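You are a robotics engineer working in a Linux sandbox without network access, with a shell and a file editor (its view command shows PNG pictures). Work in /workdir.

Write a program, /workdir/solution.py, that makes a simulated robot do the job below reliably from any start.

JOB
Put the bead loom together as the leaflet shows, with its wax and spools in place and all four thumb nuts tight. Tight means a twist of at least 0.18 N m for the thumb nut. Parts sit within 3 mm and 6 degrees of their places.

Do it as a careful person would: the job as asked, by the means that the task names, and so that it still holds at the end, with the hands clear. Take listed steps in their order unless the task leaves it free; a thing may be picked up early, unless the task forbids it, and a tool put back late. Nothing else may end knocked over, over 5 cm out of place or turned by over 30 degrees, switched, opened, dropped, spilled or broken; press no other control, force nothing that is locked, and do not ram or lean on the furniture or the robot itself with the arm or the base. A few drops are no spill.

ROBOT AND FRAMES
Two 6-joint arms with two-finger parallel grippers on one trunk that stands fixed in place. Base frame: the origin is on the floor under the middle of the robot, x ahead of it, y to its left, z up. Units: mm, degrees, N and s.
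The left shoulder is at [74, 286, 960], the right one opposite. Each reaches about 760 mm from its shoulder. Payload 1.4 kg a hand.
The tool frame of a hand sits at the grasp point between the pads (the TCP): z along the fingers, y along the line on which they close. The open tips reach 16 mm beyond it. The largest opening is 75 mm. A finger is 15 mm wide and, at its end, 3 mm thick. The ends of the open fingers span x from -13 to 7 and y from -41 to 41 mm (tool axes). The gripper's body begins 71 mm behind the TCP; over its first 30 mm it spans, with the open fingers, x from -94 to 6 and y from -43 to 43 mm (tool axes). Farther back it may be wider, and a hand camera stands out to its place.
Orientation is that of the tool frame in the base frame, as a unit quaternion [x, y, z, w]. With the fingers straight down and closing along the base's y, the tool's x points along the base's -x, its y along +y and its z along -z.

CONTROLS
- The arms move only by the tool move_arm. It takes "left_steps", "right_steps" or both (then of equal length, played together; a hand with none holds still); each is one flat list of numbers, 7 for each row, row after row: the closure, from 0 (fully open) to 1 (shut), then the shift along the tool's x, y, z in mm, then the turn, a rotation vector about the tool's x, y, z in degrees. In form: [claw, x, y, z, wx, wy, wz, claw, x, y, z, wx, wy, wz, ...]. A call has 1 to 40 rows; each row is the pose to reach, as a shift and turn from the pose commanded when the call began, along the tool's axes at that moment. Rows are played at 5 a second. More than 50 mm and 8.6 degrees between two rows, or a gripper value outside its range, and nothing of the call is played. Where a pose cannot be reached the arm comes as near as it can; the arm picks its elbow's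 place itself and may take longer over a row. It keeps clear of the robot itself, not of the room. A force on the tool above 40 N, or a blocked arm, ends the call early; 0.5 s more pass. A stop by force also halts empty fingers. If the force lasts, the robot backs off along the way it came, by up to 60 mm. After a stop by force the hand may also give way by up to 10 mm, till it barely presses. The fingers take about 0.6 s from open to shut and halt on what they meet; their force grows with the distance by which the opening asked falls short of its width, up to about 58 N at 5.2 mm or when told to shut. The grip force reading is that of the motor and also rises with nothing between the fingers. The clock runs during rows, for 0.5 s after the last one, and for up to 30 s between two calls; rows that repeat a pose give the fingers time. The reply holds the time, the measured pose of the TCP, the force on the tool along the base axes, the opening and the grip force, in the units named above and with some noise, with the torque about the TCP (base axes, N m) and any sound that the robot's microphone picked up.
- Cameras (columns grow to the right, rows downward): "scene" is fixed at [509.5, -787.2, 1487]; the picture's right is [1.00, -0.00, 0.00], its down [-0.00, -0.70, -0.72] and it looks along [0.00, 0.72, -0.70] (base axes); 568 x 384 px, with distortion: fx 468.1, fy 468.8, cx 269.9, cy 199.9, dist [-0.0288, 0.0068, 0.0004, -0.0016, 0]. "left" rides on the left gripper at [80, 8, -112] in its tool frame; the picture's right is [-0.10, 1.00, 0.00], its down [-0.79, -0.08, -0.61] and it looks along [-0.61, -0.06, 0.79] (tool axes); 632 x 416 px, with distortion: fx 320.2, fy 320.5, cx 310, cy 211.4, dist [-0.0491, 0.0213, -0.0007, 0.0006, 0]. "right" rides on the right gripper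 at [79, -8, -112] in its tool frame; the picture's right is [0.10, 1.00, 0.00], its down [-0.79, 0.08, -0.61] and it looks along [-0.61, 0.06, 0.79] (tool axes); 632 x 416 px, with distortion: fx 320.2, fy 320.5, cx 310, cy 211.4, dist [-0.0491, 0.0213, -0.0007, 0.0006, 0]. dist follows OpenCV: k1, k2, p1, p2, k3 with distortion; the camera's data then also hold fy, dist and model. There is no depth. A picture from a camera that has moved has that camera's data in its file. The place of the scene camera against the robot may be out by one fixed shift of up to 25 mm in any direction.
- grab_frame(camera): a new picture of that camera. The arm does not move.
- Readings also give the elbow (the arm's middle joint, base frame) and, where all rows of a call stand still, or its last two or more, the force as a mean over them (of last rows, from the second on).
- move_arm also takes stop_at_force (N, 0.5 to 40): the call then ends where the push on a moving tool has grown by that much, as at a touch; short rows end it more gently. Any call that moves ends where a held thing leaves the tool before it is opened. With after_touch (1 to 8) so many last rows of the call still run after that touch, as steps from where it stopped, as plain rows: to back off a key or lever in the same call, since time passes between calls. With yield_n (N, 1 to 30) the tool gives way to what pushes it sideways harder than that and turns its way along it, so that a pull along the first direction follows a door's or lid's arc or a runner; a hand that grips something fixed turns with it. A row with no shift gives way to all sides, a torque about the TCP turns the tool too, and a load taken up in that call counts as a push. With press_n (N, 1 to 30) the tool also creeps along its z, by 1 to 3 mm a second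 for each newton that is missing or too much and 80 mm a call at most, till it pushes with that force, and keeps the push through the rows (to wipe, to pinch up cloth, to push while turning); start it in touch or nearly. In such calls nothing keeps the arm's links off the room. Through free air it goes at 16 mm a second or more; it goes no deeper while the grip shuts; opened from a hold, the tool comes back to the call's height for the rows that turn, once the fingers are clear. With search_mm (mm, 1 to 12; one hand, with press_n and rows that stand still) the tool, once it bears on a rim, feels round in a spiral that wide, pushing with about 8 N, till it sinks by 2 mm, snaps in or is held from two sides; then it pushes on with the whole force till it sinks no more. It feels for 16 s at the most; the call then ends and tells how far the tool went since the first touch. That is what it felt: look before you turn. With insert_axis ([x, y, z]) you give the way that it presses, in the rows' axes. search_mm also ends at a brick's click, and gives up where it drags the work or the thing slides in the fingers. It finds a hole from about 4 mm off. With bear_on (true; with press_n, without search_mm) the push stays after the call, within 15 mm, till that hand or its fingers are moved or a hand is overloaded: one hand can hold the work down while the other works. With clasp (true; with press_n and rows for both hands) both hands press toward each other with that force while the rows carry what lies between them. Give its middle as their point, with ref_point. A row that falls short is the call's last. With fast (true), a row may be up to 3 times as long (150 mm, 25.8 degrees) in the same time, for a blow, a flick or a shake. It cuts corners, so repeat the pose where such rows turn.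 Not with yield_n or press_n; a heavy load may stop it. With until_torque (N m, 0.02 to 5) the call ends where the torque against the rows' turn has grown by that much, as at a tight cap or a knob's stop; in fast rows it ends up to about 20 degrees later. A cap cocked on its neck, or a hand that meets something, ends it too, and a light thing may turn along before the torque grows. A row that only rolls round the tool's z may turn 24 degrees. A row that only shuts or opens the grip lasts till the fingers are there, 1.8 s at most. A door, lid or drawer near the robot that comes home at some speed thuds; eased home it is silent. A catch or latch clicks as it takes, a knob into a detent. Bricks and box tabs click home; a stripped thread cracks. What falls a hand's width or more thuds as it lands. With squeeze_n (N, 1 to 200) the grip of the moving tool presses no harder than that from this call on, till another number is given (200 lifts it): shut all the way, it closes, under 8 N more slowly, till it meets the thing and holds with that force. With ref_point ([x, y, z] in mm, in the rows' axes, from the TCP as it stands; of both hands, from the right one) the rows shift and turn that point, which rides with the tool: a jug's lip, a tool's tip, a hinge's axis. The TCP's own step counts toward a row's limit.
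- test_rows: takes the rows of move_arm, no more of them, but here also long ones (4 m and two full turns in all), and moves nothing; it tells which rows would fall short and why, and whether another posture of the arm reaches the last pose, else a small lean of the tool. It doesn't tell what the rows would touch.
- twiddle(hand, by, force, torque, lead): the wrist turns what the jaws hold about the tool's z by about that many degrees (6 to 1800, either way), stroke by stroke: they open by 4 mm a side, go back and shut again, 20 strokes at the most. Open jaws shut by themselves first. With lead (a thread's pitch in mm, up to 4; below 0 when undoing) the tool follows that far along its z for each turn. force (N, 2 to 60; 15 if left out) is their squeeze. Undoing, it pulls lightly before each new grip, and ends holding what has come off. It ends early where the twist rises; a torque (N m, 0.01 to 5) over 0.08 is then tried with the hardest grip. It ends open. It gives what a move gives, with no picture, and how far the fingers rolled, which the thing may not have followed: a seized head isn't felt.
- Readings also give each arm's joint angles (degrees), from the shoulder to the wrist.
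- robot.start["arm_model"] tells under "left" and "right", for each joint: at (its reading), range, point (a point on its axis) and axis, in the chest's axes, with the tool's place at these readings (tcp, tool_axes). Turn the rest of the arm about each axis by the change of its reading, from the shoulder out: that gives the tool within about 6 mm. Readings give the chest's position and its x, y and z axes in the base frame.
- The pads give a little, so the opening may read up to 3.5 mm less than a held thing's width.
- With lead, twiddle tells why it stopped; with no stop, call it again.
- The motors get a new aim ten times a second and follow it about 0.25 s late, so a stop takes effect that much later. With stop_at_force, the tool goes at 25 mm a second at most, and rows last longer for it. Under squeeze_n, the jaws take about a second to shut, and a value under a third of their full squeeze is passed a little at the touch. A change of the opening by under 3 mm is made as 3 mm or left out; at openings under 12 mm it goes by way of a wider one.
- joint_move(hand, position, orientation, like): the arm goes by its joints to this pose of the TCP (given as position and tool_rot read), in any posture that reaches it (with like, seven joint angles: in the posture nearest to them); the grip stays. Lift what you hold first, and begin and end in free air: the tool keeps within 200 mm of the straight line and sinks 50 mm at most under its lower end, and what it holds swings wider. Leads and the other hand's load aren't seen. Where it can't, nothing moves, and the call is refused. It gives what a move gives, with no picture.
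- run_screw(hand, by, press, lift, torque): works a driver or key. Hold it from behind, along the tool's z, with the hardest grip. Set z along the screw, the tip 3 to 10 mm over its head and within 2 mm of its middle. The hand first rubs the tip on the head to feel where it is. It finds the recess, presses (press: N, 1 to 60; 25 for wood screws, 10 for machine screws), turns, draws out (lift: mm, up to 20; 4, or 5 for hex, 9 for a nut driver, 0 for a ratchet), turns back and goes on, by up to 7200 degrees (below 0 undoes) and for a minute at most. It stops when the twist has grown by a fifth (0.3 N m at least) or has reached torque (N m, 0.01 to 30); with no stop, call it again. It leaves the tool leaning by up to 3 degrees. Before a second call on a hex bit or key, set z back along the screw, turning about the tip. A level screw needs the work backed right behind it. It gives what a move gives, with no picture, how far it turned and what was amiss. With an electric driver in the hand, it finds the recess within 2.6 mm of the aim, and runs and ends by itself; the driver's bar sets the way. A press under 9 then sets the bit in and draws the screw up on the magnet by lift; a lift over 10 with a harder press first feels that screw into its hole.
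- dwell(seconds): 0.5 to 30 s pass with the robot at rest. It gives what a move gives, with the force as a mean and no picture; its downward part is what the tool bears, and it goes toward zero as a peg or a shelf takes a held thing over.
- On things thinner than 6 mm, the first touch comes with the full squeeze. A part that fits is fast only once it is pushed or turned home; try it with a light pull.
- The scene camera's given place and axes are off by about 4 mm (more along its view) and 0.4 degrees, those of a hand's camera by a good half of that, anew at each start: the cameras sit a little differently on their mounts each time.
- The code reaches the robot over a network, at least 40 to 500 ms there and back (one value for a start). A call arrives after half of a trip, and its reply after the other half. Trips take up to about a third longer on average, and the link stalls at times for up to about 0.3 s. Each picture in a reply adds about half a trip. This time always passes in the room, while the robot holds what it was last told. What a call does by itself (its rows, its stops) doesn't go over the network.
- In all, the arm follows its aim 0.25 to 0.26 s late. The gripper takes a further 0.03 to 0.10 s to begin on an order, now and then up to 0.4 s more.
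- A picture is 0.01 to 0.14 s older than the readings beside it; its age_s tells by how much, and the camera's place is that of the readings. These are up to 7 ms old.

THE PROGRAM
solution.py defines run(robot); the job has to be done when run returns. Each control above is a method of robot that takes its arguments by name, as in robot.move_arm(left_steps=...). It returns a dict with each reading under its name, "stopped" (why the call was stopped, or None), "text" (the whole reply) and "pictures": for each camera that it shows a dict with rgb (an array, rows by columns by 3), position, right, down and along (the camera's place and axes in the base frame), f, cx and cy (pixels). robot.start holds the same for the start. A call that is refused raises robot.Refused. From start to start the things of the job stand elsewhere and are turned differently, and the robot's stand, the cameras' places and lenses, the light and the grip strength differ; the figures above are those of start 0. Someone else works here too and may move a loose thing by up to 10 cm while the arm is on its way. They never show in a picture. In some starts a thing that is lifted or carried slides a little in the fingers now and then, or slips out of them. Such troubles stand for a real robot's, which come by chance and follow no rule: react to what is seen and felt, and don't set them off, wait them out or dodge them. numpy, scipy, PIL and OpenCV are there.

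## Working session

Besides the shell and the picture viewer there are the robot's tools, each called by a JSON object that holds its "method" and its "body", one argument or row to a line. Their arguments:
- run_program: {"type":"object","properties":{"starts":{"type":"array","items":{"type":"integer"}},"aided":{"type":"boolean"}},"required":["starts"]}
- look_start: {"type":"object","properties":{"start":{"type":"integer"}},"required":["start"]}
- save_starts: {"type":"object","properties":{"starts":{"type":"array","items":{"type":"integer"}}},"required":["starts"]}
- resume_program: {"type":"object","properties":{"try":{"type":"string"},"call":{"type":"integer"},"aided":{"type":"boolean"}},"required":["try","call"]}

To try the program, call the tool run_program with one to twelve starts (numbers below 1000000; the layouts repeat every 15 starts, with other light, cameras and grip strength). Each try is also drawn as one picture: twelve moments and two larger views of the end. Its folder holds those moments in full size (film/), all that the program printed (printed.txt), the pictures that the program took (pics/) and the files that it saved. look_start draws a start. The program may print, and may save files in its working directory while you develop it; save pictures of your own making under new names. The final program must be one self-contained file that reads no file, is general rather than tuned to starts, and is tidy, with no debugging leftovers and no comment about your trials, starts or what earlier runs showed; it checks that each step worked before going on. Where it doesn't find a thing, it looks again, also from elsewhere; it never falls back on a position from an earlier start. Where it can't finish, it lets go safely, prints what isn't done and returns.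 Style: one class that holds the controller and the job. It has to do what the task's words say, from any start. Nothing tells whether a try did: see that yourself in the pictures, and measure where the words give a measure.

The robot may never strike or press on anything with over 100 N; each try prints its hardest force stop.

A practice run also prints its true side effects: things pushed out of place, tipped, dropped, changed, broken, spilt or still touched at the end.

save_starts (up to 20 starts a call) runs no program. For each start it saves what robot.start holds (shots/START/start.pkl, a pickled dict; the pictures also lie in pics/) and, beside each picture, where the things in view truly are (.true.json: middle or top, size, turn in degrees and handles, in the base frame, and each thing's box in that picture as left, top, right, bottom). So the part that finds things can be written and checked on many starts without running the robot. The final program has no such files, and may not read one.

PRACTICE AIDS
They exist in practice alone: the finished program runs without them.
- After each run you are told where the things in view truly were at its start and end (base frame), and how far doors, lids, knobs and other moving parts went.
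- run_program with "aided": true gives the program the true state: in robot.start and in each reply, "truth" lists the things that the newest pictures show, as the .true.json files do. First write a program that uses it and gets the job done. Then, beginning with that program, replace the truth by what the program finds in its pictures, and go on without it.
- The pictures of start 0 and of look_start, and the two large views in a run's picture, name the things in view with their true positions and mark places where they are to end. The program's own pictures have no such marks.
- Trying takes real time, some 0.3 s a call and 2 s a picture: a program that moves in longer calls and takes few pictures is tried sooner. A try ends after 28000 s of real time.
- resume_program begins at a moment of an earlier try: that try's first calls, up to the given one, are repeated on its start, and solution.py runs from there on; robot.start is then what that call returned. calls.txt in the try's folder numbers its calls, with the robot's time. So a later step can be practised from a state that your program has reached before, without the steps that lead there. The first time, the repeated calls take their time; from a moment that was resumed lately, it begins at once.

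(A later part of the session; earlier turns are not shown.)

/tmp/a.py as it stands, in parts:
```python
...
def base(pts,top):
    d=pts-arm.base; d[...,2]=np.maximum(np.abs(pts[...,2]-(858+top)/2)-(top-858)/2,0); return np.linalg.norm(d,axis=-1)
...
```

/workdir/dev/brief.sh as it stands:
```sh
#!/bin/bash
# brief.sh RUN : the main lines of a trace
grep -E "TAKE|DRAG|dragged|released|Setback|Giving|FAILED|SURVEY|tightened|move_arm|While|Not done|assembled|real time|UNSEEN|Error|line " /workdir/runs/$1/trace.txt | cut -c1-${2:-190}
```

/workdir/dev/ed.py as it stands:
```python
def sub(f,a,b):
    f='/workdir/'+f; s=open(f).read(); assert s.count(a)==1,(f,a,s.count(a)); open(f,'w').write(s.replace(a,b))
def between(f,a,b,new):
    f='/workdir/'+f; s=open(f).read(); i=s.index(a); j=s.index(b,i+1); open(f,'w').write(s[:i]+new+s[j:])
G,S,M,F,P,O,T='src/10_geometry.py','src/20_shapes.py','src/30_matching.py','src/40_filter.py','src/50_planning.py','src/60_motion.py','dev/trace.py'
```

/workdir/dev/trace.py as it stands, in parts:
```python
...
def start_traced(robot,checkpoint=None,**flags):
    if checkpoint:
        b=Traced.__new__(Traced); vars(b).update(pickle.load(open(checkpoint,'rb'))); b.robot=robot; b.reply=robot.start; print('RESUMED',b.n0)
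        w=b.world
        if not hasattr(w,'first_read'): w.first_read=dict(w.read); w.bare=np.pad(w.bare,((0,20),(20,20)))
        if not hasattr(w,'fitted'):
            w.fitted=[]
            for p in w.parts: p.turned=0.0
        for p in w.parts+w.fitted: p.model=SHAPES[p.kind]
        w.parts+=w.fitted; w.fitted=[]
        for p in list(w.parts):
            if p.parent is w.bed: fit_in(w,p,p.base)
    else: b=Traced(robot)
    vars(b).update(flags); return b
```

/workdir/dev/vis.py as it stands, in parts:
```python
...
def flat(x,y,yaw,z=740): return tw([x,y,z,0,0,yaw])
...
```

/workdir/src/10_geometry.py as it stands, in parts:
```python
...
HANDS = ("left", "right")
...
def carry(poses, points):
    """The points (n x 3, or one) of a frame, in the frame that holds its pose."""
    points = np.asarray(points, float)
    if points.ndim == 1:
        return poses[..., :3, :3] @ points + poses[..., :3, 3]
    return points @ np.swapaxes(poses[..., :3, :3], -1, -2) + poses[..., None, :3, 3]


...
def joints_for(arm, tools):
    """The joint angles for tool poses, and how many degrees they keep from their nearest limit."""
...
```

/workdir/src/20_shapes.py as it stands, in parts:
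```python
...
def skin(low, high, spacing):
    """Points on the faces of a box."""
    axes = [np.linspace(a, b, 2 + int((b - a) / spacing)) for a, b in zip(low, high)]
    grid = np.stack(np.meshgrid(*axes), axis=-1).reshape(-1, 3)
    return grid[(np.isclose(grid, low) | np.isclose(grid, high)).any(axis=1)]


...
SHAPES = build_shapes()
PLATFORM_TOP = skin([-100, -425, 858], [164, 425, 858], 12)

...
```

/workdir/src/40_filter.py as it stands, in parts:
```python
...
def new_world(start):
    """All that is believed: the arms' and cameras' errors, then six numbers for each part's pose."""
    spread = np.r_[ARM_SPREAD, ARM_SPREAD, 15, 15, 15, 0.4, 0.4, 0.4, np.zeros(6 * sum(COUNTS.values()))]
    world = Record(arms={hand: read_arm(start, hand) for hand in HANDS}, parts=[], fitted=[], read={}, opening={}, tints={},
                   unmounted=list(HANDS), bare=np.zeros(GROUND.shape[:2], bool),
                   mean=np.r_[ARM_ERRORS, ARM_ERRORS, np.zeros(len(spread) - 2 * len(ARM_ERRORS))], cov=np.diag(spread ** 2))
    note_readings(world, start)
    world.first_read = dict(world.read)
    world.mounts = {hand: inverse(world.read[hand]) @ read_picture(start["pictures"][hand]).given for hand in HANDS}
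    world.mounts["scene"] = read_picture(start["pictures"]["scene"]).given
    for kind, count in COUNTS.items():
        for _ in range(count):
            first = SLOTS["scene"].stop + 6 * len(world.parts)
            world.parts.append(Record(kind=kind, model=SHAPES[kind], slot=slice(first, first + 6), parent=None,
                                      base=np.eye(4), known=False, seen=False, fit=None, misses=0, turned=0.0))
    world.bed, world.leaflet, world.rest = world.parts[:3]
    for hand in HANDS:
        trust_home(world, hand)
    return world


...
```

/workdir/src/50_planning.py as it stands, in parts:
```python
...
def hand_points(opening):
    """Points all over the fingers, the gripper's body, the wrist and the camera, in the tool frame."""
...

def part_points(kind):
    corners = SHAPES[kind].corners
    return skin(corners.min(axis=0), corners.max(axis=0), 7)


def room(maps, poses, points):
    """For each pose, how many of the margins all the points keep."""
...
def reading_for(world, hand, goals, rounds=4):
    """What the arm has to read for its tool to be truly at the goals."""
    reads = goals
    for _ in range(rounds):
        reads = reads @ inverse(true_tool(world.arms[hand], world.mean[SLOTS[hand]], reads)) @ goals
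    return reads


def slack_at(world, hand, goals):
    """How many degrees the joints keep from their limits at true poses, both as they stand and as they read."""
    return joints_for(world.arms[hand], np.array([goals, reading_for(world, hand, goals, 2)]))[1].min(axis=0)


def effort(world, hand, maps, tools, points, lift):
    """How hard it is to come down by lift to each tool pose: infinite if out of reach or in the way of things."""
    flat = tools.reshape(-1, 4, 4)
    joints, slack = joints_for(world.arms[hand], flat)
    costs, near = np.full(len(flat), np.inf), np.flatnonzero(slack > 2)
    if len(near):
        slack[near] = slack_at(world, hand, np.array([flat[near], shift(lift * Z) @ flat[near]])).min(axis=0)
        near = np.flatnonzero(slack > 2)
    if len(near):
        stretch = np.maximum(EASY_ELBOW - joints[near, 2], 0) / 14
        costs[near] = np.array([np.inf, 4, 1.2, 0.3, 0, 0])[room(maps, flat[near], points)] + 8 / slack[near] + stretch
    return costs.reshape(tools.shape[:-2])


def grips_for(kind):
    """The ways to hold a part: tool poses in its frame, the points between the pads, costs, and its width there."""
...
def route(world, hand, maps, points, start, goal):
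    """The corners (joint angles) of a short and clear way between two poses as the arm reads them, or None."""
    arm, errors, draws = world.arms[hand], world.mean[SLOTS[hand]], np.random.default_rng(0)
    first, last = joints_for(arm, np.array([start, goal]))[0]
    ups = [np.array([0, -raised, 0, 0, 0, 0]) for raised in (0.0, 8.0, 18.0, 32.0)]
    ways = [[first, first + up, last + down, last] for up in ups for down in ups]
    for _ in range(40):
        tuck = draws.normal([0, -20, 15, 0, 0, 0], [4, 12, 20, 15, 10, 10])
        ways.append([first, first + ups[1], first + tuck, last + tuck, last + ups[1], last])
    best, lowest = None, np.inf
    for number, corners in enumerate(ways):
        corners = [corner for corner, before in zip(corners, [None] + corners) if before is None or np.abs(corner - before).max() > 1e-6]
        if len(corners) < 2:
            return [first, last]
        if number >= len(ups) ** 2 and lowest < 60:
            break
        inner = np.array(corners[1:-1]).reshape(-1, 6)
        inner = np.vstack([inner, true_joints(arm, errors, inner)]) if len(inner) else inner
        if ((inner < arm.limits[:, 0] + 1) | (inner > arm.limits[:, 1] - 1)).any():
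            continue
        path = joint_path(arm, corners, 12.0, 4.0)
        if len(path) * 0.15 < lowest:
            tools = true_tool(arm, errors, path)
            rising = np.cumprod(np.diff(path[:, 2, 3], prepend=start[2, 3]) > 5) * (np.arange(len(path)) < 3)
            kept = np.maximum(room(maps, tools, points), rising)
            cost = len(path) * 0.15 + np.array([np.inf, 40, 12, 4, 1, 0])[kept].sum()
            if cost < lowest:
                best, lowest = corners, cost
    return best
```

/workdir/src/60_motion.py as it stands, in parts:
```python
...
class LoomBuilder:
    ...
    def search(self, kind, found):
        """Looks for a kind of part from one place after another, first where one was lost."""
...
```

```bash
cd /workdir && cat dev/wrap.py; cat dev/e8.py; python3 -c "
import pickle
B=pickle.load(open('/tmp/B.pkl','rb')); print(type(B),len(B),B[0])
P=pickle.load(open('runs/029_start25/probe.pkl','rb')); print(type(P),len(P),P[0])
"
```

```text
import pickle, time, traceback
np.set_printoptions(linewidth=200, suppress=True, precision=2)
KIND={'loom bed':'bed','thread wax':'wax','warp spool':'spool','loom side':'side','warp roller':'roller','comb bar':'comb','thumb nut':'nut','roller rest':'rest','leaflet':'leaflet'}
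class Spy:
    def __init__(s, robot):
        s.robot=robot; s.start=robot.start; s.Refused=robot.Refused; s.log=[('start',{},robot.start)]; s.truth=robot.start.get('truth'); s.clock=0
    def __getattr__(s, name):
        f=getattr(s.robot,name)
        def call(**k):
            r=f(**k); s.log.append((name,k,r)); s.truth=r.get('truth') or s.truth; s.clock=r.get('clock',s.clock)
            n=note(r)
            if name!='grab_frame' and (n or r.get('stopped')): print(f'      [{len(s.log)-1}] {name}',r.get('stopped'),n)
            return r
        return call
    def things(s,kind): return [(t['centre'],t['yaw'],t['tilt']) for t in s.truth or [] if KIND.get(t['name'])==kind]
def note(r):
    return [l for l in r['text'].split('\n') if l.strip() and not l.startswith(('left_','right_','chest','clock')) and 'joints allow' not in l]
def run(robot):
    spy=Spy(robot); spy.beliefs={}; T0=time.time()
    import sys,re; out=sys.stdout; sys.stdout=open('trace.txt','w')
    try: main(spy)
    except Exception: traceback.print_exc(file=sys.stdout)
    finally:
        sys.stdout.close(); sys.stdout=out
        for l in open('trace.txt'):
            if re.search('Setback|Giving|FAILED|move_arm|While|Not done|assembled|Error|line |NOTE',l) and 'torque grew' not in l: print(l.strip()[:150])
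        for name,k,r in spy.log[1:]:
            for p in (r.get('pictures') or {}).values(): p['rgb']=cv2.imencode('.png',np.asarray(p['rgb']))[1]
        data=pickle.dumps((spy.log,vars(spy).get('beliefs')))
        for i in range(0,len(data),30000000): open('log.pkl'+('.%d'%(i//30000000) if i else ''),'wb').write(data[i:i+30000000])
        print('real time %.0f cpu %.0f'%(time.time()-T0,time.process_time()))
def main(robot):
    import re
    b=Traced(robot); w=b.world
    for c in ('scene',*HANDS): b.look(c,ON_TABLE,robot.start['pictures'][c])
    b.park('right'); b.travel('left',b.stance('left',0,300,950,0))
    hand='left'; arm=w.arms[hand]; r=np.random.default_rng(0); out=[]
    def test(poses,opening):
        rows=np.c_[np.full(len(poses),1-opening/75),untwist(inverse(b.aims[hand])@poses)]
        try: t=robot.robot.test_rows(left_steps=rows.ravel().tolist())['text']
        except robot.Refused as e: t='REFUSED '+str(e)
        out.append((poses,opening,t))
    n=0
    while n<700:
        y=r.uniform(-50,480); z=r.uniform(750,900); lean=r.choice([-30,-20,-10,0,0,0,10,20,35]); yaw=r.uniform(-180,180)
        R=pointing(yaw,lean)
        xs=np.linspace(350,180,35)
        poses=shift(np.c_[xs,0*xs+y,0*xs+z])@R
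        J,s=joints_for(arm,poses)
        if (s[:12]<3).any(): continue
        poses=poses[:np.argmax(np.append(s<1,True))]
        j0=joints_for(arm,b.aims[hand])[0]
        lead=forward(arm,np.linspace(j0,J[0],6)[1:-1])[0]
        test(np.concatenate([lead,poses]),r.choice([8,45,75])); n+=1
    pickle.dump((out,arm),open('probe.pkl','wb'))
    for o in out[:4]: print('NOTE',o[2][-300:])
<class 'tuple'> 3 [(array([[ 4.02064109e-01, -9.15611518e-01, -4.92386524e-17,
         2.28000000e+02],
       [-9.15611518e-01, -4.02064109e-01,  1.12130071e-16,
         3.36633177e+02],
       [-1.22464680e-16,  0.00000000e+00, -1.00000000e+00,
         8.31543749e+02],
       [ 0.00000000e+00,  0.00000000e+00,  0.00000000e+00,
         1.00000000e+00]]), np.int64(75)), (array([[ 7.10283919e-01,  7.03915303e-01, -8.69846928e-17,
         2.55000000e+02],
       [ 7.03915303e-01, -7.10283919e-01, -8.62047623e-17,
         1.08847302e+02],
       [-1.22464680e-16,  0.00000000e+00, -1.00000000e+00,
         8.13403083e+02],
       [ 0.00000000e+00,  0.00000000e+00,  0.00000000e+00,
         1.00000000e+00]]), np.int64(8)), (array([[-7.33278285e-01,  6.67521766e-01, -1.29296746e-01,
         1.99000000e+02],
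       [ 6.57380611e-01,  7.44590285e-01,  1.15913938e-01,
         3.05430940e+02],
       [ 1.73648178e-01,  0.00000000e+00, -9.84807753e-01,
         8.47078427e+02],
       [ 0.00000000e+00,  0.00000000e+00,  0.00000000e+00,
         1.00000000e+00]]), np.int64(45)), (array([[-1.67441365e-01, -9.83996574e-01,  6.09436729e-02,
         2.30000000e+02],
       [-9.24654320e-01,  1.78187379e-01,  3.36546649e-01,
         3.14876767e+02],
       [-3.42020143e-01,  0.00000000e+00, -9.39692621e-01,
         8.08338214e+02],
       [ 0.00000000e+00,  0.00000000e+00,  0.00000000e+00,
         1.00000000e+00]]), np.int64(8)), (array([[-7.65153719e-01,  6.29553114e-01, -1.34917245e-01,
         2.02000000e+02],
       [ 6.19988788e-01,  7.76957448e-01,  1.09320751e-01,
         2.64979016e+02],
       [ 1.73648178e-01,  0.00000000e+00, -9.84807753e-01,
         8.00686684e+02],
       [ 0.00000000e+00,  0.00000000e+00,  0.00000000e+00,
         1.00000000e+00]]), np.int64(8)), (array([[ 7.02827948e-01, -7.00481865e-01,  1.23927530e-01,
         2.01000000e+02],
       [-6.89839972e-01, -7.13670202e-01, -1.21637399e-01,
         3.91301398e+02],
       [ 1.73648178e-01,  0.00000000e+00, -9.84807753e-01,
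         8.68064746e+02],
       [ 0.00000000e+00,  0.00000000e+00,  0.00000000e+00,
         1.00000000e+00]]), np.int64(8)), (array([[-9.51713272e-01,  3.06988352e-01,  1.16551261e-16,
         1.90000000e+02],
       [ 3.06988352e-01,  9.51713272e-01, -3.75952303e-17,
        -1.89589416e+01],
       [-1.22464680e-16,  0.00000000e+00, -1.00000000e+00,
         8.00417559e+02],
       [ 0.00000000e+00,  0.00000000e+00,  0.00000000e+00,
         1.00000000e+00]]), np.int64(8)), (array([[-8.12953425e-01,  5.64410101e-01,  1.43345623e-01,
         2.14000000e+02],
       [ 5.55835443e-01,  8.25494542e-01, -9.80087854e-02,
         3.72051863e+02],
       [-1.73648178e-01,  0.00000000e+00, -9.84807753e-01,
         7.84596331e+02],
       [ 0.00000000e+00,  0.00000000e+00,  0.00000000e+00,
         1.00000000e+00]]), np.int64(8)), (array([[-3.01215239e-01,  9.53556175e-01,  3.68882278e-17,
         2.27000000e+02],
       [ 9.53556175e-01,  3.01215239e-01, -1.16776952e-16,
         5.52119136e+01],
       [-1.22464680e-16,  0.00000000e+00, -1.00000000e+00,
         7.63612957e+02],
       [ 0.00000000e+00,  0.00000000e+00,  0.00000000e+00,
         1.00000000e+00]]), np.int64(45)), (array([[-6.51776240e-01,  7.49653125e-01,  1.14925737e-01,
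         2.23000000e+02],
       [ 7.38264209e-01,  6.61830939e-01, -1.30175899e-01,
         3.06157285e+02],
       [-1.73648178e-01,  0.00000000e+00, -9.84807753e-01,
         7.79927317e+02],
       [ 0.00000000e+00,  0.00000000e+00,  0.00000000e+00,
         1.00000000e+00]]), np.int64(75)), (array([[-9.16507624e-01,  3.65920199e-01,  1.61605022e-01,
         1.90000000e+02],
       [ 3.60361049e-01,  9.30646231e-01, -6.35413758e-02,
         5.91249817e+00],
       [-1.73648178e-01,  0.00000000e+00, -9.84807753e-01,
         8.44366223e+02],
       [ 0.00000000e+00,  0.00000000e+00,  0.00000000e+00,
         1.00000000e+00]]), np.int64(75)), (array([[-7.94763018e-01, -2.42199393e-01,  5.56499056e-01,
         2.63000000e+02],
       [-1.98398128e-01,  9.70226496e-01,  1.38919865e-01,
         3.74996707e+02],
       [-5.73576436e-01,  0.00000000e+00, -8.19152044e-01,
         8.88529524e+02],
       [ 0.00000000e+00,  0.00000000e+00,  0.00000000e+00,
         1.00000000e+00]]), np.int64(8)), (array([[-8.53938694e-01,  5.20373622e-01,  1.04577329e-16,
         2.03000000e+02],
       [ 5.20373622e-01,  8.53938694e-01, -6.37273890e-17,
         2.47052255e+02],
       [-1.22464680e-16,  0.00000000e+00, -1.00000000e+00,
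         7.93263182e+02],
       [ 0.00000000e+00,  0.00000000e+00,  0.00000000e+00,
         1.00000000e+00]]), np.int64(45)), (array([[ 6.10553374e-01,  7.91975112e-01, -7.47712235e-17,
         1.99000000e+02],
       [ 7.91975112e-01, -6.10553374e-01, -9.69889786e-17,
         2.64779827e+02],
       [-1.22464680e-16,  0.00000000e+00, -1.00000000e+00,
         8.77243681e+02],
       [ 0.00000000e+00,  0.00000000e+00,  0.00000000e+00,
         1.00000000e+00]]), np.int64(75)), (array([[ 4.41102731e-01, -8.97456618e-01, -5.40195047e-17,
         2.34000000e+02],
       [-8.97456618e-01, -4.41102731e-01,  1.09906737e-16,
         4.32278250e+02],
       [-1.22464680e-16,  0.00000000e+00, -1.00000000e+00,
         7.56460033e+02],
       [ 0.00000000e+00,  0.00000000e+00,  0.00000000e+00,
         1.00000000e+00]]), np.int64(75)), (array([[-6.61529383e-01,  7.49919246e-01,  8.10139841e-17,
         2.16000000e+02],
       [ 7.49919246e-01,  6.61529383e-01, -9.18386204e-17,
         3.89796112e+02],
       [-1.22464680e-16,  0.00000000e+00, -1.00000000e+00,
         7.51493184e+02],
       [ 0.00000000e+00,  0.00000000e+00,  0.00000000e+00,
         1.00000000e+00]]), np.int64(8)), (array([[-2.53855379e-01, -9.56073530e-01, -1.46563471e-01,
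         2.18000000e+02],
       [-8.27983965e-01,  2.93126942e-01, -4.78036765e-01,
         2.95885725e+02],
       [ 5.00000000e-01,  0.00000000e+00, -8.66025404e-01,
         7.91077365e+02],
       [ 0.00000000e+00,  0.00000000e+00,  0.00000000e+00,
         1.00000000e+00]]), np.int64(45)), (array([[-1.24315747e-01,  9.92242710e-01,  1.52242882e-17,
         2.28000000e+02],
       [ 9.92242710e-01,  1.24315747e-01, -1.21514686e-16,
         3.61116330e+02],
       [-1.22464680e-16,  0.00000000e+00, -1.00000000e+00,
         7.96328604e+02],
       [ 0.00000000e+00,  0.00000000e+00,  0.00000000e+00,
         1.00000000e+00]]), np.int64(45)), (array([[-5.24741285e-01,  8.29559717e-01,  1.90990208e-01,
         2.20000000e+02],
       [ 7.79531145e-01,  5.58418011e-01, -2.83726133e-01,
         4.17092802e+02],
       [-3.42020143e-01,  0.00000000e+00, -9.39692621e-01,
         8.26605976e+02],
       [ 0.00000000e+00,  0.00000000e+00,  0.00000000e+00,
         1.00000000e+00]]), np.int64(45)), (array([[ 4.31191211e-01,  8.67236330e-01,  2.48948362e-01,
         2.73000000e+02],
       [ 7.51048693e-01, -4.97896724e-01,  4.33618165e-01,
         2.48606752e+01],
       [ 5.00000000e-01,  0.00000000e+00, -8.66025404e-01,
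         8.50509277e+02],
       [ 0.00000000e+00,  0.00000000e+00,  0.00000000e+00,
         1.00000000e+00]]), np.int64(75)), (array([[ 8.35011006e-01,  5.30168353e-01, -1.47234970e-01,
         2.20000000e+02],
       [ 5.22113905e-01, -8.47892397e-01, -9.20627684e-02,
         5.28887796e+01],
       [-1.73648178e-01,  0.00000000e+00, -9.84807753e-01,
         8.28903337e+02],
       [ 0.00000000e+00,  0.00000000e+00,  0.00000000e+00,
         1.00000000e+00]]), np.int64(45)), (array([[-8.69794610e-01, -4.68972829e-01, -1.53368257e-01,
         1.91000000e+02],
       [-4.61848078e-01,  8.83212593e-01, -8.14362772e-02,
         3.06439116e+02],
       [ 1.73648178e-01,  0.00000000e+00, -9.84807753e-01,
         7.79266110e+02],
       [ 0.00000000e+00,  0.00000000e+00,  0.00000000e+00,
         1.00000000e+00]]), np.int64(75)), (array([[ 9.08904401e-01,  3.84978080e-01, -1.60264369e-01,
         2.34000000e+02],
       [ 3.79129398e-01, -9.22925716e-01, -6.68507420e-02,
         4.39301725e+01],
       [-1.73648178e-01,  0.00000000e+00, -9.84807753e-01,
         8.08210010e+02],
       [ 0.00000000e+00,  0.00000000e+00,  0.00000000e+00,
         1.00000000e+00]]), np.int64(75)), (array([[ 8.90219275e-01,  4.27633211e-01, -1.56969677e-01,
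         2.65000000e+02],
       [ 4.21136502e-01, -9.03952342e-01, -7.42577278e-02,
         1.75235948e+01],
       [-1.73648178e-01,  0.00000000e+00, -9.84807753e-01,
         7.61034436e+02],
       [ 0.00000000e+00,  0.00000000e+00,  0.00000000e+00,
         1.00000000e+00]]), np.int64(8)), (array([[-9.10689921e-01,  2.46526813e-01, -3.31464024e-01,
         1.83000000e+02],
       [ 2.31659427e-01,  9.69135971e-01,  8.43171360e-02,
         3.07078722e+02],
       [ 3.42020143e-01,  0.00000000e+00, -9.39692621e-01,
         7.97702608e+02],
       [ 0.00000000e+00,  0.00000000e+00,  0.00000000e+00,
         1.00000000e+00]]), np.int64(75)), (array([[-8.66668173e-01, -4.74903409e-01, -1.52816982e-01,
         1.92000000e+02],
       [-4.67688559e-01,  8.80037926e-01, -8.24661116e-02,
         2.18959026e+02],
       [ 1.73648178e-01,  0.00000000e+00, -9.84807753e-01,
         8.68449860e+02],
       [ 0.00000000e+00,  0.00000000e+00,  0.00000000e+00,
         1.00000000e+00]]), np.int64(8)), (array([[-5.61454082e-01, -8.27507894e-01,  6.87582944e-17,
         2.01000000e+02],
       [-8.27507894e-01,  5.61454082e-01,  1.01340489e-16,
         2.05068063e+02],
       [-1.22464680e-16,  0.00000000e+00, -1.00000000e+00,
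         8.72030110e+02],
       [ 0.00000000e+00,  0.00000000e+00,  0.00000000e+00,
         1.00000000e+00]]), np.int64(45)), (array([[-7.36726685e-01,  6.76190648e-01,  9.02229976e-17,
         2.11000000e+02],
       [ 6.76190648e-01,  7.36726685e-01, -8.28094712e-17,
         4.34256104e+02],
       [-1.22464680e-16,  0.00000000e+00, -1.00000000e+00,
         7.59790562e+02],
       [ 0.00000000e+00,  0.00000000e+00,  0.00000000e+00,
         1.00000000e+00]]), np.int64(75)), (array([[-3.79955980e-01,  8.98616309e-01, -2.19367688e-01,
         2.05000000e+02],
       [ 7.78224552e-01,  4.38735375e-01,  4.49308154e-01,
         3.68251951e+02],
       [ 5.00000000e-01,  0.00000000e+00, -8.66025404e-01,
         8.69879457e+02],
       [ 0.00000000e+00,  0.00000000e+00,  0.00000000e+00,
         1.00000000e+00]]), np.int64(45)), (array([[-8.16094793e-01,  4.95741834e-01,  2.97034213e-01,
         2.18000000e+02],
       [ 4.65844943e-01,  8.68469939e-01, -1.69553693e-01,
         6.94240742e+01],
       [-3.42020143e-01,  0.00000000e+00, -9.39692621e-01,
         8.04346193e+02],
       [ 0.00000000e+00,  0.00000000e+00,  0.00000000e+00,
         1.00000000e+00]]), np.int64(45)), (array([[ 8.31137307e-01,  5.56067242e-01, -1.01784964e-16,
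         1.98000000e+02],
       [ 5.56067242e-01, -8.31137307e-01, -6.80985968e-17,
         1.05779856e+02],
       [-1.22464680e-16,  0.00000000e+00, -1.00000000e+00,
         8.65147840e+02],
       [ 0.00000000e+00,  0.00000000e+00,  0.00000000e+00,
         1.00000000e+00]]), np.int64(45)), (array([[-9.00882102e-01,  4.34063864e-01,  1.10326238e-16,
         1.98000000e+02],
       [ 4.34063864e-01,  9.00882102e-01, -5.31574922e-17,
         1.57431626e+02],
       [-1.22464680e-16,  0.00000000e+00, -1.00000000e+00,
         7.61061152e+02],
       [ 0.00000000e+00,  0.00000000e+00,  0.00000000e+00,
         1.00000000e+00]]), np.int64(45)), (array([[-7.30308543e-01,  6.29280678e-01,  2.65810572e-01,
         2.72000000e+02],
       [ 5.91330410e-01,  7.77178119e-01, -2.15226668e-01,
         1.35794050e+02],
       [-3.42020143e-01,  0.00000000e+00, -9.39692621e-01,
         7.75653216e+02],
       [ 0.00000000e+00,  0.00000000e+00,  0.00000000e+00,
         1.00000000e+00]]), np.int64(75)), (array([[ 6.85968937e-01,  7.17507175e-01, -1.20954831e-01,
< truncated lines 291-245123 >
...60e-01,  5.70317557e-01,
          1.90000000e+02],
        [ 8.71967365e-02,  9.94318318e-01, -6.10558122e-02,
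          4.01048074e+02],
        [-5.73576436e-01,  0.00000000e+00, -8.19152044e-01,
          8.76336217e+02],
        [ 0.00000000e+00,  0.00000000e+00,  0.00000000e+00,
          1.00000000e+00]],

       [[-8.14497883e-01,  1.06447560e-01,  5.70317557e-01,
          1.85000000e+02],
        [ 8.71967365e-02,  9.94318318e-01, -6.10558122e-02,
          4.01048074e+02],
        [-5.73576436e-01,  0.00000000e+00, -8.19152044e-01,
          8.76336217e+02],
        [ 0.00000000e+00,  0.00000000e+00,  0.00000000e+00,
          1.00000000e+00]],

       [[-8.14497883e-01,  1.06447560e-01,  5.70317557e-01,
          1.80000000e+02],
        [ 8.71967365e-02,  9.94318318e-01, -6.10558122e-02,
          4.01048074e+02],
        [-5.73576436e-01,  0.00000000e+00, -8.19152044e-01,
          8.76336217e+02],
        [ 0.00000000e+00,  0.00000000e+00,  0.00000000e+00,
          1.00000000e+00]]]), np.int64(75), 'every row is in reach'), (array([[[-9.94784845e-01, -2.83897254e-02,  9.79649674e-02,
          3.67936954e+02],
        [-2.79307308e-02,  9.99591529e-01,  6.05381048e-03,
          3.13316171e+02],
        [-9.80968176e-02,  3.28600579e-03, -9.95171451e-01,
          9.28334007e+02],
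        [ 0.00000000e+00,  0.00000000e+00,  0.00000000e+00,
          1.00000000e+00]],

       [[-9.93025694e-01, -9.24392532e-02,  7.31775570e-02,
          3.67398577e+02],
        [-9.20621736e-02,  9.95716840e-01,  8.51650788e-03,
          3.29461772e+02],
        [-7.36513854e-02,  1.72022620e-03, -9.97282565e-01,
          9.05162904e+02],
        [ 0.00000000e+00,  0.00000000e+00,  0.00000000e+00,
          1.00000000e+00]],

       [[-9.86541618e-01, -1.56171168e-01,  4.84376058e-02,
          3.64168617e+02],
        [-1.55950862e-01,  9.87729792e-01,  8.31789094e-03,
          3.45313684e+02],
        [-4.91422810e-02,  6.52059195e-04, -9.98791575e-01,
          8.82118870e+02],
        [ 0.00000000e+00,  0.00000000e+00,  0.00000000e+00,
          1.00000000e+00]],

       [[-9.75362197e-01, -2.19302959e-01,  2.39749111e-02,
          3.58327970e+02],
        [-2.19234628e-01,  9.75656807e-01,  5.47476120e-03,
          3.60535186e+02],
        [-2.45919165e-02,  8.37444133e-05, -9.99697570e-01,
          8.59353801e+02],
        [ 0.00000000e+00,  0.00000000e+00,  0.00000000e+00,
          1.00000000e+00]],

       [[-9.59545216e-01, -2.81554573e-01,  1.17510398e-16,
          3.50000000e+02],
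        [-2.81554573e-01,  9.59545216e-01,  3.44804907e-17,
          3.74800563e+02],
        [-1.22464680e-16,  0.00000000e+00, -1.00000000e+00,
          8.37017071e+02],
        [ 0.00000000e+00,  0.00000000e+00,  0.00000000e+00,
          1.00000000e+00]],

       [[-9.59545216e-01, -2.81554573e-01,  1.17510398e-16,
          3.45000000e+02],
        [-2.81554573e-01,  9.59545216e-01,  3.44804907e-17,
          3.74800563e+02],
        [-1.22464680e-16,  0.00000000e+00, -1.00000000e+00,
          8.37017071e+02],
        [ 0.00000000e+00,  0.00000000e+00,  0.00000000e+00,
          1.00000000e+00]],

       [[-9.59545216e-01, -2.81554573e-01,  1.17510398e-16,
          3.40000000e+02],
        [-2.81554573e-01,  9.59545216e-01,  3.44804907e-17,
          3.74800563e+02],
        [-1.22464680e-16,  0.00000000e+00, -1.00000000e+00,
          8.37017071e+02],
        [ 0.00000000e+00,  0.00000000e+00,  0.00000000e+00,
          1.00000000e+00]],

       [[-9.59545216e-01, -2.81554573e-01,  1.17510398e-16,
          3.35000000e+02],
        [-2.81554573e-01,  9.59545216e-01,  3.44804907e-17,
          3.74800563e+02],
        [-1.22464680e-16,  0.00000000e+00, -1.00000000e+00,
          8.37017071e+02],
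        [ 0.00000000e+00,  0.00000000e+00,  0.00000000e+00,
          1.00000000e+00]],

       [[-9.59545216e-01, -2.81554573e-01,  1.17510398e-16,
          3.30000000e+02],
        [-2.81554573e-01,  9.59545216e-01,  3.44804907e-17,
          3.74800563e+02],
        [-1.22464680e-16,  0.00000000e+00, -1.00000000e+00,
          8.37017071e+02],
        [ 0.00000000e+00,  0.00000000e+00,  0.00000000e+00,
          1.00000000e+00]],

       [[-9.59545216e-01, -2.81554573e-01,  1.17510398e-16,
          3.25000000e+02],
        [-2.81554573e-01,  9.59545216e-01,  3.44804907e-17,
          3.74800563e+02],
        [-1.22464680e-16,  0.00000000e+00, -1.00000000e+00,
          8.37017071e+02],
        [ 0.00000000e+00,  0.00000000e+00,  0.00000000e+00,
          1.00000000e+00]],

       [[-9.59545216e-01, -2.81554573e-01,  1.17510398e-16,
          3.20000000e+02],
        [-2.81554573e-01,  9.59545216e-01,  3.44804907e-17,
          3.74800563e+02],
        [-1.22464680e-16,  0.00000000e+00, -1.00000000e+00,
          8.37017071e+02],
        [ 0.00000000e+00,  0.00000000e+00,  0.00000000e+00,
          1.00000000e+00]],

       [[-9.59545216e-01, -2.81554573e-01,  1.17510398e-16,
          3.15000000e+02],
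        [-2.81554573e-01,  9.59545216e-01,  3.44804907e-17,
          3.74800563e+02],
        [-1.22464680e-16,  0.00000000e+00, -1.00000000e+00,
          8.37017071e+02],
        [ 0.00000000e+00,  0.00000000e+00,  0.00000000e+00,
          1.00000000e+00]],

       [[-9.59545216e-01, -2.81554573e-01,  1.17510398e-16,
          3.10000000e+02],
        [-2.81554573e-01,  9.59545216e-01,  3.44804907e-17,
          3.74800563e+02],
        [-1.22464680e-16,  0.00000000e+00, -1.00000000e+00,
          8.37017071e+02],
        [ 0.00000000e+00,  0.00000000e+00,  0.00000000e+00,
          1.00000000e+00]],

       [[-9.59545216e-01, -2.81554573e-01,  1.17510398e-16,
          3.05000000e+02],
        [-2.81554573e-01,  9.59545216e-01,  3.44804907e-17,
          3.74800563e+02],
        [-1.22464680e-16,  0.00000000e+00, -1.00000000e+00,
          8.37017071e+02],
        [ 0.00000000e+00,  0.00000000e+00,  0.00000000e+00,
          1.00000000e+00]],

       [[-9.59545216e-01, -2.81554573e-01,  1.17510398e-16,
          3.00000000e+02],
        [-2.81554573e-01,  9.59545216e-01,  3.44804907e-17,
          3.74800563e+02],
        [-1.22464680e-16,  0.00000000e+00, -1.00000000e+00,
          8.37017071e+02],
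        [ 0.00000000e+00,  0.00000000e+00,  0.00000000e+00,
          1.00000000e+00]],

       [[-9.59545216e-01, -2.81554573e-01,  1.17510398e-16,
          2.95000000e+02],
        [-2.81554573e-01,  9.59545216e-01,  3.44804907e-17,
          3.74800563e+02],
        [-1.22464680e-16,  0.00000000e+00, -1.00000000e+00,
          8.37017071e+02],
        [ 0.00000000e+00,  0.00000000e+00,  0.00000000e+00,
          1.00000000e+00]],

       [[-9.59545216e-01, -2.81554573e-01,  1.17510398e-16,
          2.90000000e+02],
        [-2.81554573e-01,  9.59545216e-01,  3.44804907e-17,
          3.74800563e+02],
        [-1.22464680e-16,  0.00000000e+00, -1.00000000e+00,
          8.37017071e+02],
        [ 0.00000000e+00,  0.00000000e+00,  0.00000000e+00,
          1.00000000e+00]],

       [[-9.59545216e-01, -2.81554573e-01,  1.17510398e-16,
          2.85000000e+02],
        [-2.81554573e-01,  9.59545216e-01,  3.44804907e-17,
          3.74800563e+02],
        [-1.22464680e-16,  0.00000000e+00, -1.00000000e+00,
          8.37017071e+02],
        [ 0.00000000e+00,  0.00000000e+00,  0.00000000e+00,
          1.00000000e+00]],

       [[-9.59545216e-01, -2.81554573e-01,  1.17510398e-16,
          2.80000000e+02],
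        [-2.81554573e-01,  9.59545216e-01,  3.44804907e-17,
          3.74800563e+02],
        [-1.22464680e-16,  0.00000000e+00, -1.00000000e+00,
          8.37017071e+02],
        [ 0.00000000e+00,  0.00000000e+00,  0.00000000e+00,
          1.00000000e+00]],

       [[-9.59545216e-01, -2.81554573e-01,  1.17510398e-16,
          2.75000000e+02],
        [-2.81554573e-01,  9.59545216e-01,  3.44804907e-17,
          3.74800563e+02],
        [-1.22464680e-16,  0.00000000e+00, -1.00000000e+00,
          8.37017071e+02],
        [ 0.00000000e+00,  0.00000000e+00,  0.00000000e+00,
          1.00000000e+00]],

       [[-9.59545216e-01, -2.81554573e-01,  1.17510398e-16,
          2.70000000e+02],
        [-2.81554573e-01,  9.59545216e-01,  3.44804907e-17,
          3.74800563e+02],
        [-1.22464680e-16,  0.00000000e+00, -1.00000000e+00,
          8.37017071e+02],
        [ 0.00000000e+00,  0.00000000e+00,  0.00000000e+00,
          1.00000000e+00]],

       [[-9.59545216e-01, -2.81554573e-01,  1.17510398e-16,
          2.65000000e+02],
        [-2.81554573e-01,  9.59545216e-01,  3.44804907e-17,
          3.74800563e+02],
        [-1.22464680e-16,  0.00000000e+00, -1.00000000e+00,
          8.37017071e+02],
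        [ 0.00000000e+00,  0.00000000e+00,  0.00000000e+00,
          1.00000000e+00]],

       [[-9.59545216e-01, -2.81554573e-01,  1.17510398e-16,
          2.60000000e+02],
        [-2.81554573e-01,  9.59545216e-01,  3.44804907e-17,
          3.74800563e+02],
        [-1.22464680e-16,  0.00000000e+00, -1.00000000e+00,
          8.37017071e+02],
        [ 0.00000000e+00,  0.00000000e+00,  0.00000000e+00,
          1.00000000e+00]],

       [[-9.59545216e-01, -2.81554573e-01,  1.17510398e-16,
          2.55000000e+02],
        [-2.81554573e-01,  9.59545216e-01,  3.44804907e-17,
          3.74800563e+02],
        [-1.22464680e-16,  0.00000000e+00, -1.00000000e+00,
          8.37017071e+02],
        [ 0.00000000e+00,  0.00000000e+00,  0.00000000e+00,
          1.00000000e+00]],

       [[-9.59545216e-01, -2.81554573e-01,  1.17510398e-16,
          2.50000000e+02],
        [-2.81554573e-01,  9.59545216e-01,  3.44804907e-17,
          3.74800563e+02],
        [-1.22464680e-16,  0.00000000e+00, -1.00000000e+00,
          8.37017071e+02],
        [ 0.00000000e+00,  0.00000000e+00,  0.00000000e+00,
          1.00000000e+00]],

       [[-9.59545216e-01, -2.81554573e-01,  1.17510398e-16,
          2.45000000e+02],
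        [-2.81554573e-01,  9.59545216e-01,  3.44804907e-17,
          3.74800563e+02],
        [-1.22464680e-16,  0.00000000e+00, -1.00000000e+00,
          8.37017071e+02],
        [ 0.00000000e+00,  0.00000000e+00,  0.00000000e+00,
          1.00000000e+00]],

       [[-9.59545216e-01, -2.81554573e-01,  1.17510398e-16,
          2.40000000e+02],
        [-2.81554573e-01,  9.59545216e-01,  3.44804907e-17,
          3.74800563e+02],
        [-1.22464680e-16,  0.00000000e+00, -1.00000000e+00,
          8.37017071e+02],
        [ 0.00000000e+00,  0.00000000e+00,  0.00000000e+00,
          1.00000000e+00]],

       [[-9.59545216e-01, -2.81554573e-01,  1.17510398e-16,
          2.35000000e+02],
        [-2.81554573e-01,  9.59545216e-01,  3.44804907e-17,
          3.74800563e+02],
        [-1.22464680e-16,  0.00000000e+00, -1.00000000e+00,
          8.37017071e+02],
        [ 0.00000000e+00,  0.00000000e+00,  0.00000000e+00,
          1.00000000e+00]],

       [[-9.59545216e-01, -2.81554573e-01,  1.17510398e-16,
          2.30000000e+02],
        [-2.81554573e-01,  9.59545216e-01,  3.44804907e-17,
          3.74800563e+02],
        [-1.22464680e-16,  0.00000000e+00, -1.00000000e+00,
          8.37017071e+02],
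        [ 0.00000000e+00,  0.00000000e+00,  0.00000000e+00,
          1.00000000e+00]],

       [[-9.59545216e-01, -2.81554573e-01,  1.17510398e-16,
          2.25000000e+02],
        [-2.81554573e-01,  9.59545216e-01,  3.44804907e-17,
          3.74800563e+02],
        [-1.22464680e-16,  0.00000000e+00, -1.00000000e+00,
          8.37017071e+02],
        [ 0.00000000e+00,  0.00000000e+00,  0.00000000e+00,
          1.00000000e+00]],

       [[-9.59545216e-01, -2.81554573e-01,  1.17510398e-16,
          2.20000000e+02],
        [-2.81554573e-01,  9.59545216e-01,  3.44804907e-17,
          3.74800563e+02],
        [-1.22464680e-16,  0.00000000e+00, -1.00000000e+00,
          8.37017071e+02],
        [ 0.00000000e+00,  0.00000000e+00,  0.00000000e+00,
          1.00000000e+00]],

       [[-9.59545216e-01, -2.81554573e-01,  1.17510398e-16,
          2.15000000e+02],
        [-2.81554573e-01,  9.59545216e-01,  3.44804907e-17,
          3.74800563e+02],
        [-1.22464680e-16,  0.00000000e+00, -1.00000000e+00,
          8.37017071e+02],
        [ 0.00000000e+00,  0.00000000e+00,  0.00000000e+00,
          1.00000000e+00]],

       [[-9.59545216e-01, -2.81554573e-01,  1.17510398e-16,
          2.10000000e+02],
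        [-2.81554573e-01,  9.59545216e-01,  3.44804907e-17,
          3.74800563e+02],
        [-1.22464680e-16,  0.00000000e+00, -1.00000000e+00,
          8.37017071e+02],
        [ 0.00000000e+00,  0.00000000e+00,  0.00000000e+00,
          1.00000000e+00]],

       [[-9.59545216e-01, -2.81554573e-01,  1.17510398e-16,
          2.05000000e+02],
        [-2.81554573e-01,  9.59545216e-01,  3.44804907e-17,
          3.74800563e+02],
        [-1.22464680e-16,  0.00000000e+00, -1.00000000e+00,
          8.37017071e+02],
        [ 0.00000000e+00,  0.00000000e+00,  0.00000000e+00,
          1.00000000e+00]],

       [[-9.59545216e-01, -2.81554573e-01,  1.17510398e-16,
          2.00000000e+02],
        [-2.81554573e-01,  9.59545216e-01,  3.44804907e-17,
          3.74800563e+02],
        [-1.22464680e-16,  0.00000000e+00, -1.00000000e+00,
          8.37017071e+02],
        [ 0.00000000e+00,  0.00000000e+00,  0.00000000e+00,
          1.00000000e+00]],

       [[-9.59545216e-01, -2.81554573e-01,  1.17510398e-16,
          1.95000000e+02],
        [-2.81554573e-01,  9.59545216e-01,  3.44804907e-17,
          3.74800563e+02],
        [-1.22464680e-16,  0.00000000e+00, -1.00000000e+00,
          8.37017071e+02],
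        [ 0.00000000e+00,  0.00000000e+00,  0.00000000e+00,
          1.00000000e+00]],

       [[-9.59545216e-01, -2.81554573e-01,  1.17510398e-16,
          1.90000000e+02],
        [-2.81554573e-01,  9.59545216e-01,  3.44804907e-17,
          3.74800563e+02],
        [-1.22464680e-16,  0.00000000e+00, -1.00000000e+00,
          8.37017071e+02],
        [ 0.00000000e+00,  0.00000000e+00,  0.00000000e+00,
          1.00000000e+00]],

       [[-9.59545216e-01, -2.81554573e-01,  1.17510398e-16,
          1.85000000e+02],
        [-2.81554573e-01,  9.59545216e-01,  3.44804907e-17,
          3.74800563e+02],
        [-1.22464680e-16,  0.00000000e+00, -1.00000000e+00,
          8.37017071e+02],
        [ 0.00000000e+00,  0.00000000e+00,  0.00000000e+00,
          1.00000000e+00]],

       [[-9.59545216e-01, -2.81554573e-01,  1.17510398e-16,
          1.80000000e+02],
        [-2.81554573e-01,  9.59545216e-01,  3.44804907e-17,
          3.74800563e+02],
        [-1.22464680e-16,  0.00000000e+00, -1.00000000e+00,
          8.37017071e+02],
        [ 0.00000000e+00,  0.00000000e+00,  0.00000000e+00,
          1.00000000e+00]]]), np.int64(8), "left hand would fall short: row 36, 37, 38, 39 (row 36: the arm would meet the robot's body; short by 8.0 mm and 0.0 degrees; no clear posture reaches the last pose from here)")]
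```

```bash
cd /workdir && dev/brief.sh 028_start25 200 | tail -30; echo; dev/brief.sh 028_start28 200 | tail -30
```

```text
Setback: the arm was stopped.
[315 561s] TAKE nut left cost 1.0 lean 0 grip [-3.  0. 22.] askew  at [264.  -5. 740.] -> seat [-80.  50.] true ([264.0, -7.0, 748.0], 65.0, 0)
      [318] move_arm None ["left hand out of reach, approached as far as the arm can: row 3 (row 3: the arm would meet the robot's body; short by 7.0 mm and 0.0 degrees)"]
Setback: the arm was stopped.
[320 571s] TAKE nut left cost 1.0 lean 0 grip [-3.  0. 22.] askew  at [264.  -5. 740.] -> seat [-80.  50.] true ([264.0, -7.0, 748.0], 65.0, 0)
      [323] move_arm None ["left hand out of reach, approached as far as the arm can: row 3 (row 3: the arm would meet the robot's body; short by 6.0 mm and 0.0 degrees)"]
Setback: the arm was stopped.
[325 581s] TAKE nut left cost 1.0 lean 0 grip [-3.  0. 22.] askew  at [264.  -5. 740.] -> seat [-80.  50.] true ([264.0, -7.0, 748.0], 65.0, 0)
      [328] move_arm None ["left hand out of reach, approached as far as the arm can: row 3 (row 3: the arm would meet the robot's body; short by 7.0 mm and 0.0 degrees)"]
Setback: the arm was stopped.
[330 591s] TAKE nut left cost 1.0 lean 0 grip [-3.  0. 22.] askew  at [264.  -5. 740.] -> seat [-80.  50.] true ([264.0, -7.0, 748.0], 65.0, 0)
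      [333] move_arm None ["left hand out of reach, approached as far as the arm can: row 3 (row 3: the arm would meet the robot's body; short by 7.0 mm and 0.0 degrees)"]
Setback: the arm was stopped.
[334 598s] TAKE nut left cost 1.0 lean 0 grip [-3.  0. 22.] askew  at [263.  -5. 740.] -> seat [-80.  50.] true ([264.0, -7.0, 748.0], 65.0, 0)
      [337] move_arm None ["left hand out of reach, approached as far as the arm can: row 3 (row 3: the arm would meet the robot's body; short by 8.0 mm and 0.0 degrees)"]
Setback: the arm was stopped.
[339 608s] TAKE nut left cost 1.0 lean 0 grip [-3.  0. 22.] askew  at [263.  -5. 740.] -> seat [-80.  50.] true ([264.0, -7.0, 748.0], 65.0, 0)
      [342] move_arm None ["left hand out of reach, approached as far as the arm can: row 3 (row 3: the arm would meet the robot's body; short by 7.0 mm and 0.0 degrees)"]
Setback: the arm was stopped.
[344 618s] TAKE nut left cost 1.0 lean 0 grip [-3.  0. 22.] askew  at [263.  -5. 740.] -> seat [-80.  50.] true ([264.0, -7.0, 748.0], 65.0, 0)
      [347] move_arm None ["left hand out of reach, approached as far as the arm can: row 3 (row 3: the arm would meet the robot's body; short by 7.0 mm and 0.0 degrees)"]
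Setback: the arm was stopped.
[349 628s] TAKE nut left cost 1.0 lean 0 grip [-3.  0. 22.] askew  at [263.  -5. 740.] -> seat [-80. -50.] true ([264.0, -7.0, 748.0], 65.0, 0)
      [352] move_arm None ["left hand out of reach, approached as far as the arm can: row 3 (row 3: the arm would meet the robot's body; short by 6.0 mm and 0.0 degrees)"]
Setback: the arm was stopped.
[354 638s] TAKE nut left cost 1.0 lean 0 grip [-3.  0. 22.] askew  at [263.  -5. 740.] -> seat [-80.  50.] true ([264.0, -7.0, 748.0], 65.0, 0)
      [357] move_arm None ["left hand out of reach, approached as far as the arm can: row 3 (row 3: the arm would meet the robot's body; short by 7.0 mm and 0.0 degrees)"]
Setback: the arm was stopped.
Giving up: the arm was stopped.
Not done: 3 x nut not in place; 3 x nut not tight.

Setback: the arm was stopped on its way.
[366 633s] TAKE nut right cost 2.1 lean 0 grip [-3.  0. 22.] askew  at [ 219. -280.  740.] -> seat [ 80. -50.] true ([217.0, -278.0, 748.0], 119.0, 0)
      [367] move_arm None ["right hand out of reach, approached as far as the arm can: row 2 (row 2: the arm would meet the robot's body; short by 16.0 mm and 0.0 degrees)"]
Setback: the arm was stopped on its way.
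[369 640s] TAKE nut right cost 2.1 lean 0 grip [-3.  0. 22.] askew  at [ 219. -280.  740.] -> seat [ 80. -50.] true ([217.0, -278.0, 748.0], 119.0, 0)
      [370] move_arm None ["right hand out of reach, approached as far as the arm can: row 2 (row 2: the arm would meet the robot's body; short by 19.0 mm and 0.0 degrees)"]
Setback: the arm was stopped on its way.
[371 644s] TAKE nut right cost 2.1 lean 0 grip [-3.  0. 22.] askew  at [ 219. -280.  740.] -> seat [ 80. -50.] true ([217.0, -278.0, 748.0], 119.0, 0)
      [372] move_arm None ["right hand out of reach, approached as far as the arm can: row 2 (row 2: the arm would meet the robot's body; short by 17.0 mm and 0.0 degrees)"]
Setback: the arm was stopped on its way.
[374 651s] TAKE nut right cost 2.1 lean 0 grip [-3.  0. 22.] askew  at [ 219. -280.  740.] -> seat [ 80. -50.] true ([217.0, -278.0, 748.0], 119.0, 0)
      [375] move_arm None ["right hand out of reach, approached as far as the arm can: row 2 (row 2: the arm would meet the robot's body; short by 8.0 mm and 0.0 degrees)"]
Setback: the arm was stopped on its way.
[377 658s] TAKE nut right cost 2.1 lean 0 grip [-3.  0. 22.] askew  at [ 219. -280.  740.] -> seat [ 80. -50.] true ([217.0, -278.0, 748.0], 119.0, 0)
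      [378] move_arm None ["right hand out of reach, approached as far as the arm can: row 2 (row 2: the arm would meet the robot's body; short by 16.0 mm and 0.0 degrees)"]
Setback: the arm was stopped on its way.
[380 665s] TAKE nut right cost 2.1 lean 0 grip [-3.  0. 22.] askew  at [ 219. -280.  740.] -> seat [ 80. -50.] true ([217.0, -278.0, 748.0], 119.0, 0)
      [381] move_arm None ["right hand out of reach, approached as far as the arm can: row 2 (row 2: the arm would meet the robot's body; short by 19.0 mm and 0.0 degrees)"]
Setback: the arm was stopped on its way.
[382 669s] TAKE nut right cost 2.1 lean 0 grip [-3.  0. 22.] askew  at [ 219. -280.  740.] -> seat [ 80. -50.] true ([217.0, -278.0, 748.0], 119.0, 0)
      [383] move_arm None ["right hand out of reach, approached as far as the arm can: row 2 (row 2: the arm would meet the robot's body; short by 14.0 mm and 0.0 degrees)"]
Setback: the arm was stopped on its way.
[385 676s] TAKE nut right cost 2.1 lean 0 grip [-3.  0. 22.] askew  at [ 219. -280.  740.] -> seat [ 80. -50.] true ([217.0, -278.0, 748.0], 119.0, 0)
      [386] move_arm None ["right hand out of reach, approached as far as the arm can: row 2 (row 2: the arm would meet the robot's body; short by 20.0 mm and 0.0 degrees)"]
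Setback: the arm was stopped on its way.
[387 680s] TAKE nut right cost 2.1 lean 0 grip [-3.  0. 22.] askew  at [ 219. -280.  740.] -> seat [ 80. -50.] true ([217.0, -278.0, 748.0], 119.0, 0)
      [388] move_arm None ["right hand out of reach, approached as far as the arm can: row 2 (row 2: the arm would meet the robot's body; short by 22.0 mm and 0.0 degrees)"]
Setback: the arm was stopped on its way.
Giving up: the arm was stopped on its way.
Not done: 1 x nut not in place; 1 x nut not tight.
```

```bash
cd /workdir/dev && cat > /tmp/e.py <<'EOF'
from ed import *
sub(S,'PLATFORM_TOP = skin([-100, -425, 858], [164, 425, 858], 12)',
'''PLATFORM = np.array([[-100.0, -425.0, 838.0], [164.0, 425.0, 858.0]])
PLATFORM_TOP = skin(np.append(PLATFORM[0, :2], PLATFORM[1, 2]), PLATFORM[1], 12)''')
between(P,'def slack_at','def effort','''def body_gap(arm, reads):
    """How much farther than the robot demands the hand stays from the platform, and its camera from the arm's column."""
    points, camera = carry(reads, HAND_OUTLINE), carry(reads, [87.0, 0.0, -118.0])
    column = np.array([[*arm.base[:2], PLATFORM[1, 2]], [*arm.base[:2], 1000.0]])
    return np.minimum(np.linalg.norm(points - np.clip(points, *PLATFORM), axis=-1).min(axis=-1) - 19,
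                      np.linalg.norm(camera - np.clip(camera, *column), axis=-1) - 88)


def slack_at(world, hand, goals):
    """How far an arm keeps from its limits (degrees or mm) at true poses, both as it stands and as it reads."""
    arm, reads = world.arms[hand], reading_for(world, hand, goals, 2)
    return np.minimum(joints_for(arm, np.array([goals, reads]))[1].min(axis=0), body_gap(arm, reads))


''')
sub(P,'''def part_points(kind):''','''HAND_OUTLINE = hand_points(45.0)[::3]


def part_points(kind):''')
sub(P,'''        costs[near] = np.array([np.inf, 4, 1.2, 0.3, 0, 0])[room(maps, flat[near], points)] + 8 / slack[near] + stretch
''','''        costs[near] = np.array([np.inf, 4, 1.2, 0.3, 0, 0])[room(maps, flat[near], points)] + 8 / slack[near] + stretch
    for mishap in world.mishaps[hand]:
        alike = np.einsum("nij,ij->n", flat[:, :3, :3], mishap[:3, :3]) > 2.85
        costs += 1.5 * (alike & (np.linalg.norm((flat - mishap)[:, :2, 3], axis=1) < 25))
''')
sub(P,'''            cost = len(path) * 0.15 + np.array([np.inf, 40, 12, 4, 1, 0])[kept].sum()
''','''            cost = len(path) * 0.15 + np.array([np.inf, 40, 12, 4, 1, 0])[kept].sum()
            cost += 4 * np.maximum(10 - body_gap(arm, path), 0).sum()
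''')
sub(F,'''unmounted=list(HANDS), bare''','''mishaps={hand: [] for hand in HANDS}, unmounted=list(HANDS), bare''')
sub(T,'''        if not hasattr(w,'fitted'):''','''        if not hasattr(w,'mishaps'): w.mishaps={h:[] for h in HANDS}
        if not hasattr(w,'fitted'):''')
EOF
PYTHONPATH=. python3 /tmp/e.py; cat > /tmp/t.py <<'EOF'
from lib import *
import re
out,arm=pickle.load(open('/workdir/runs/029_start25/probe.pkl','rb'))
print(len(HAND_OUTLINE),arm.base)
G=[];ok=[]
for poses,op,t in out:
    m=re.search(r'short: row (\d+)',t)
    g=body_gap(arm,poses)
    if m and 'body' in t:
        i=int(m.group(1))-1
        if i>5: G.append((g[i],g[i-1],op,poses[i,2,3]))
    elif 'every' in t: ok.append(g.min())
G=np.array(G); print(len(G),'first refused gap pct',np.percentile(G[:,0],[0,5,25,50,75,90,95,99,100]))
print('last ok',np.percentile(G[:,1],[0,5,25,50,75,90,95,99,100])); print('all ok',np.percentile(ok,[0,1,5,25,50]))
EOF
PYTHONPATH=.:$PYTHONPATH python3 /tmp/t.py
```

```text
623 [ 60.1 300.1 919.3]
525 first refused gap pct [-36.97 -19.   -15.54 -12.11  -8.73  -5.96  -3.36   3.77  17.78]
last ok [-32.24 -19.   -11.76  -7.92  -4.31  -1.55   0.61   6.63  20.19]
all ok [-24.3  -16.8  -15.72  -9.77  -3.1 ]
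```

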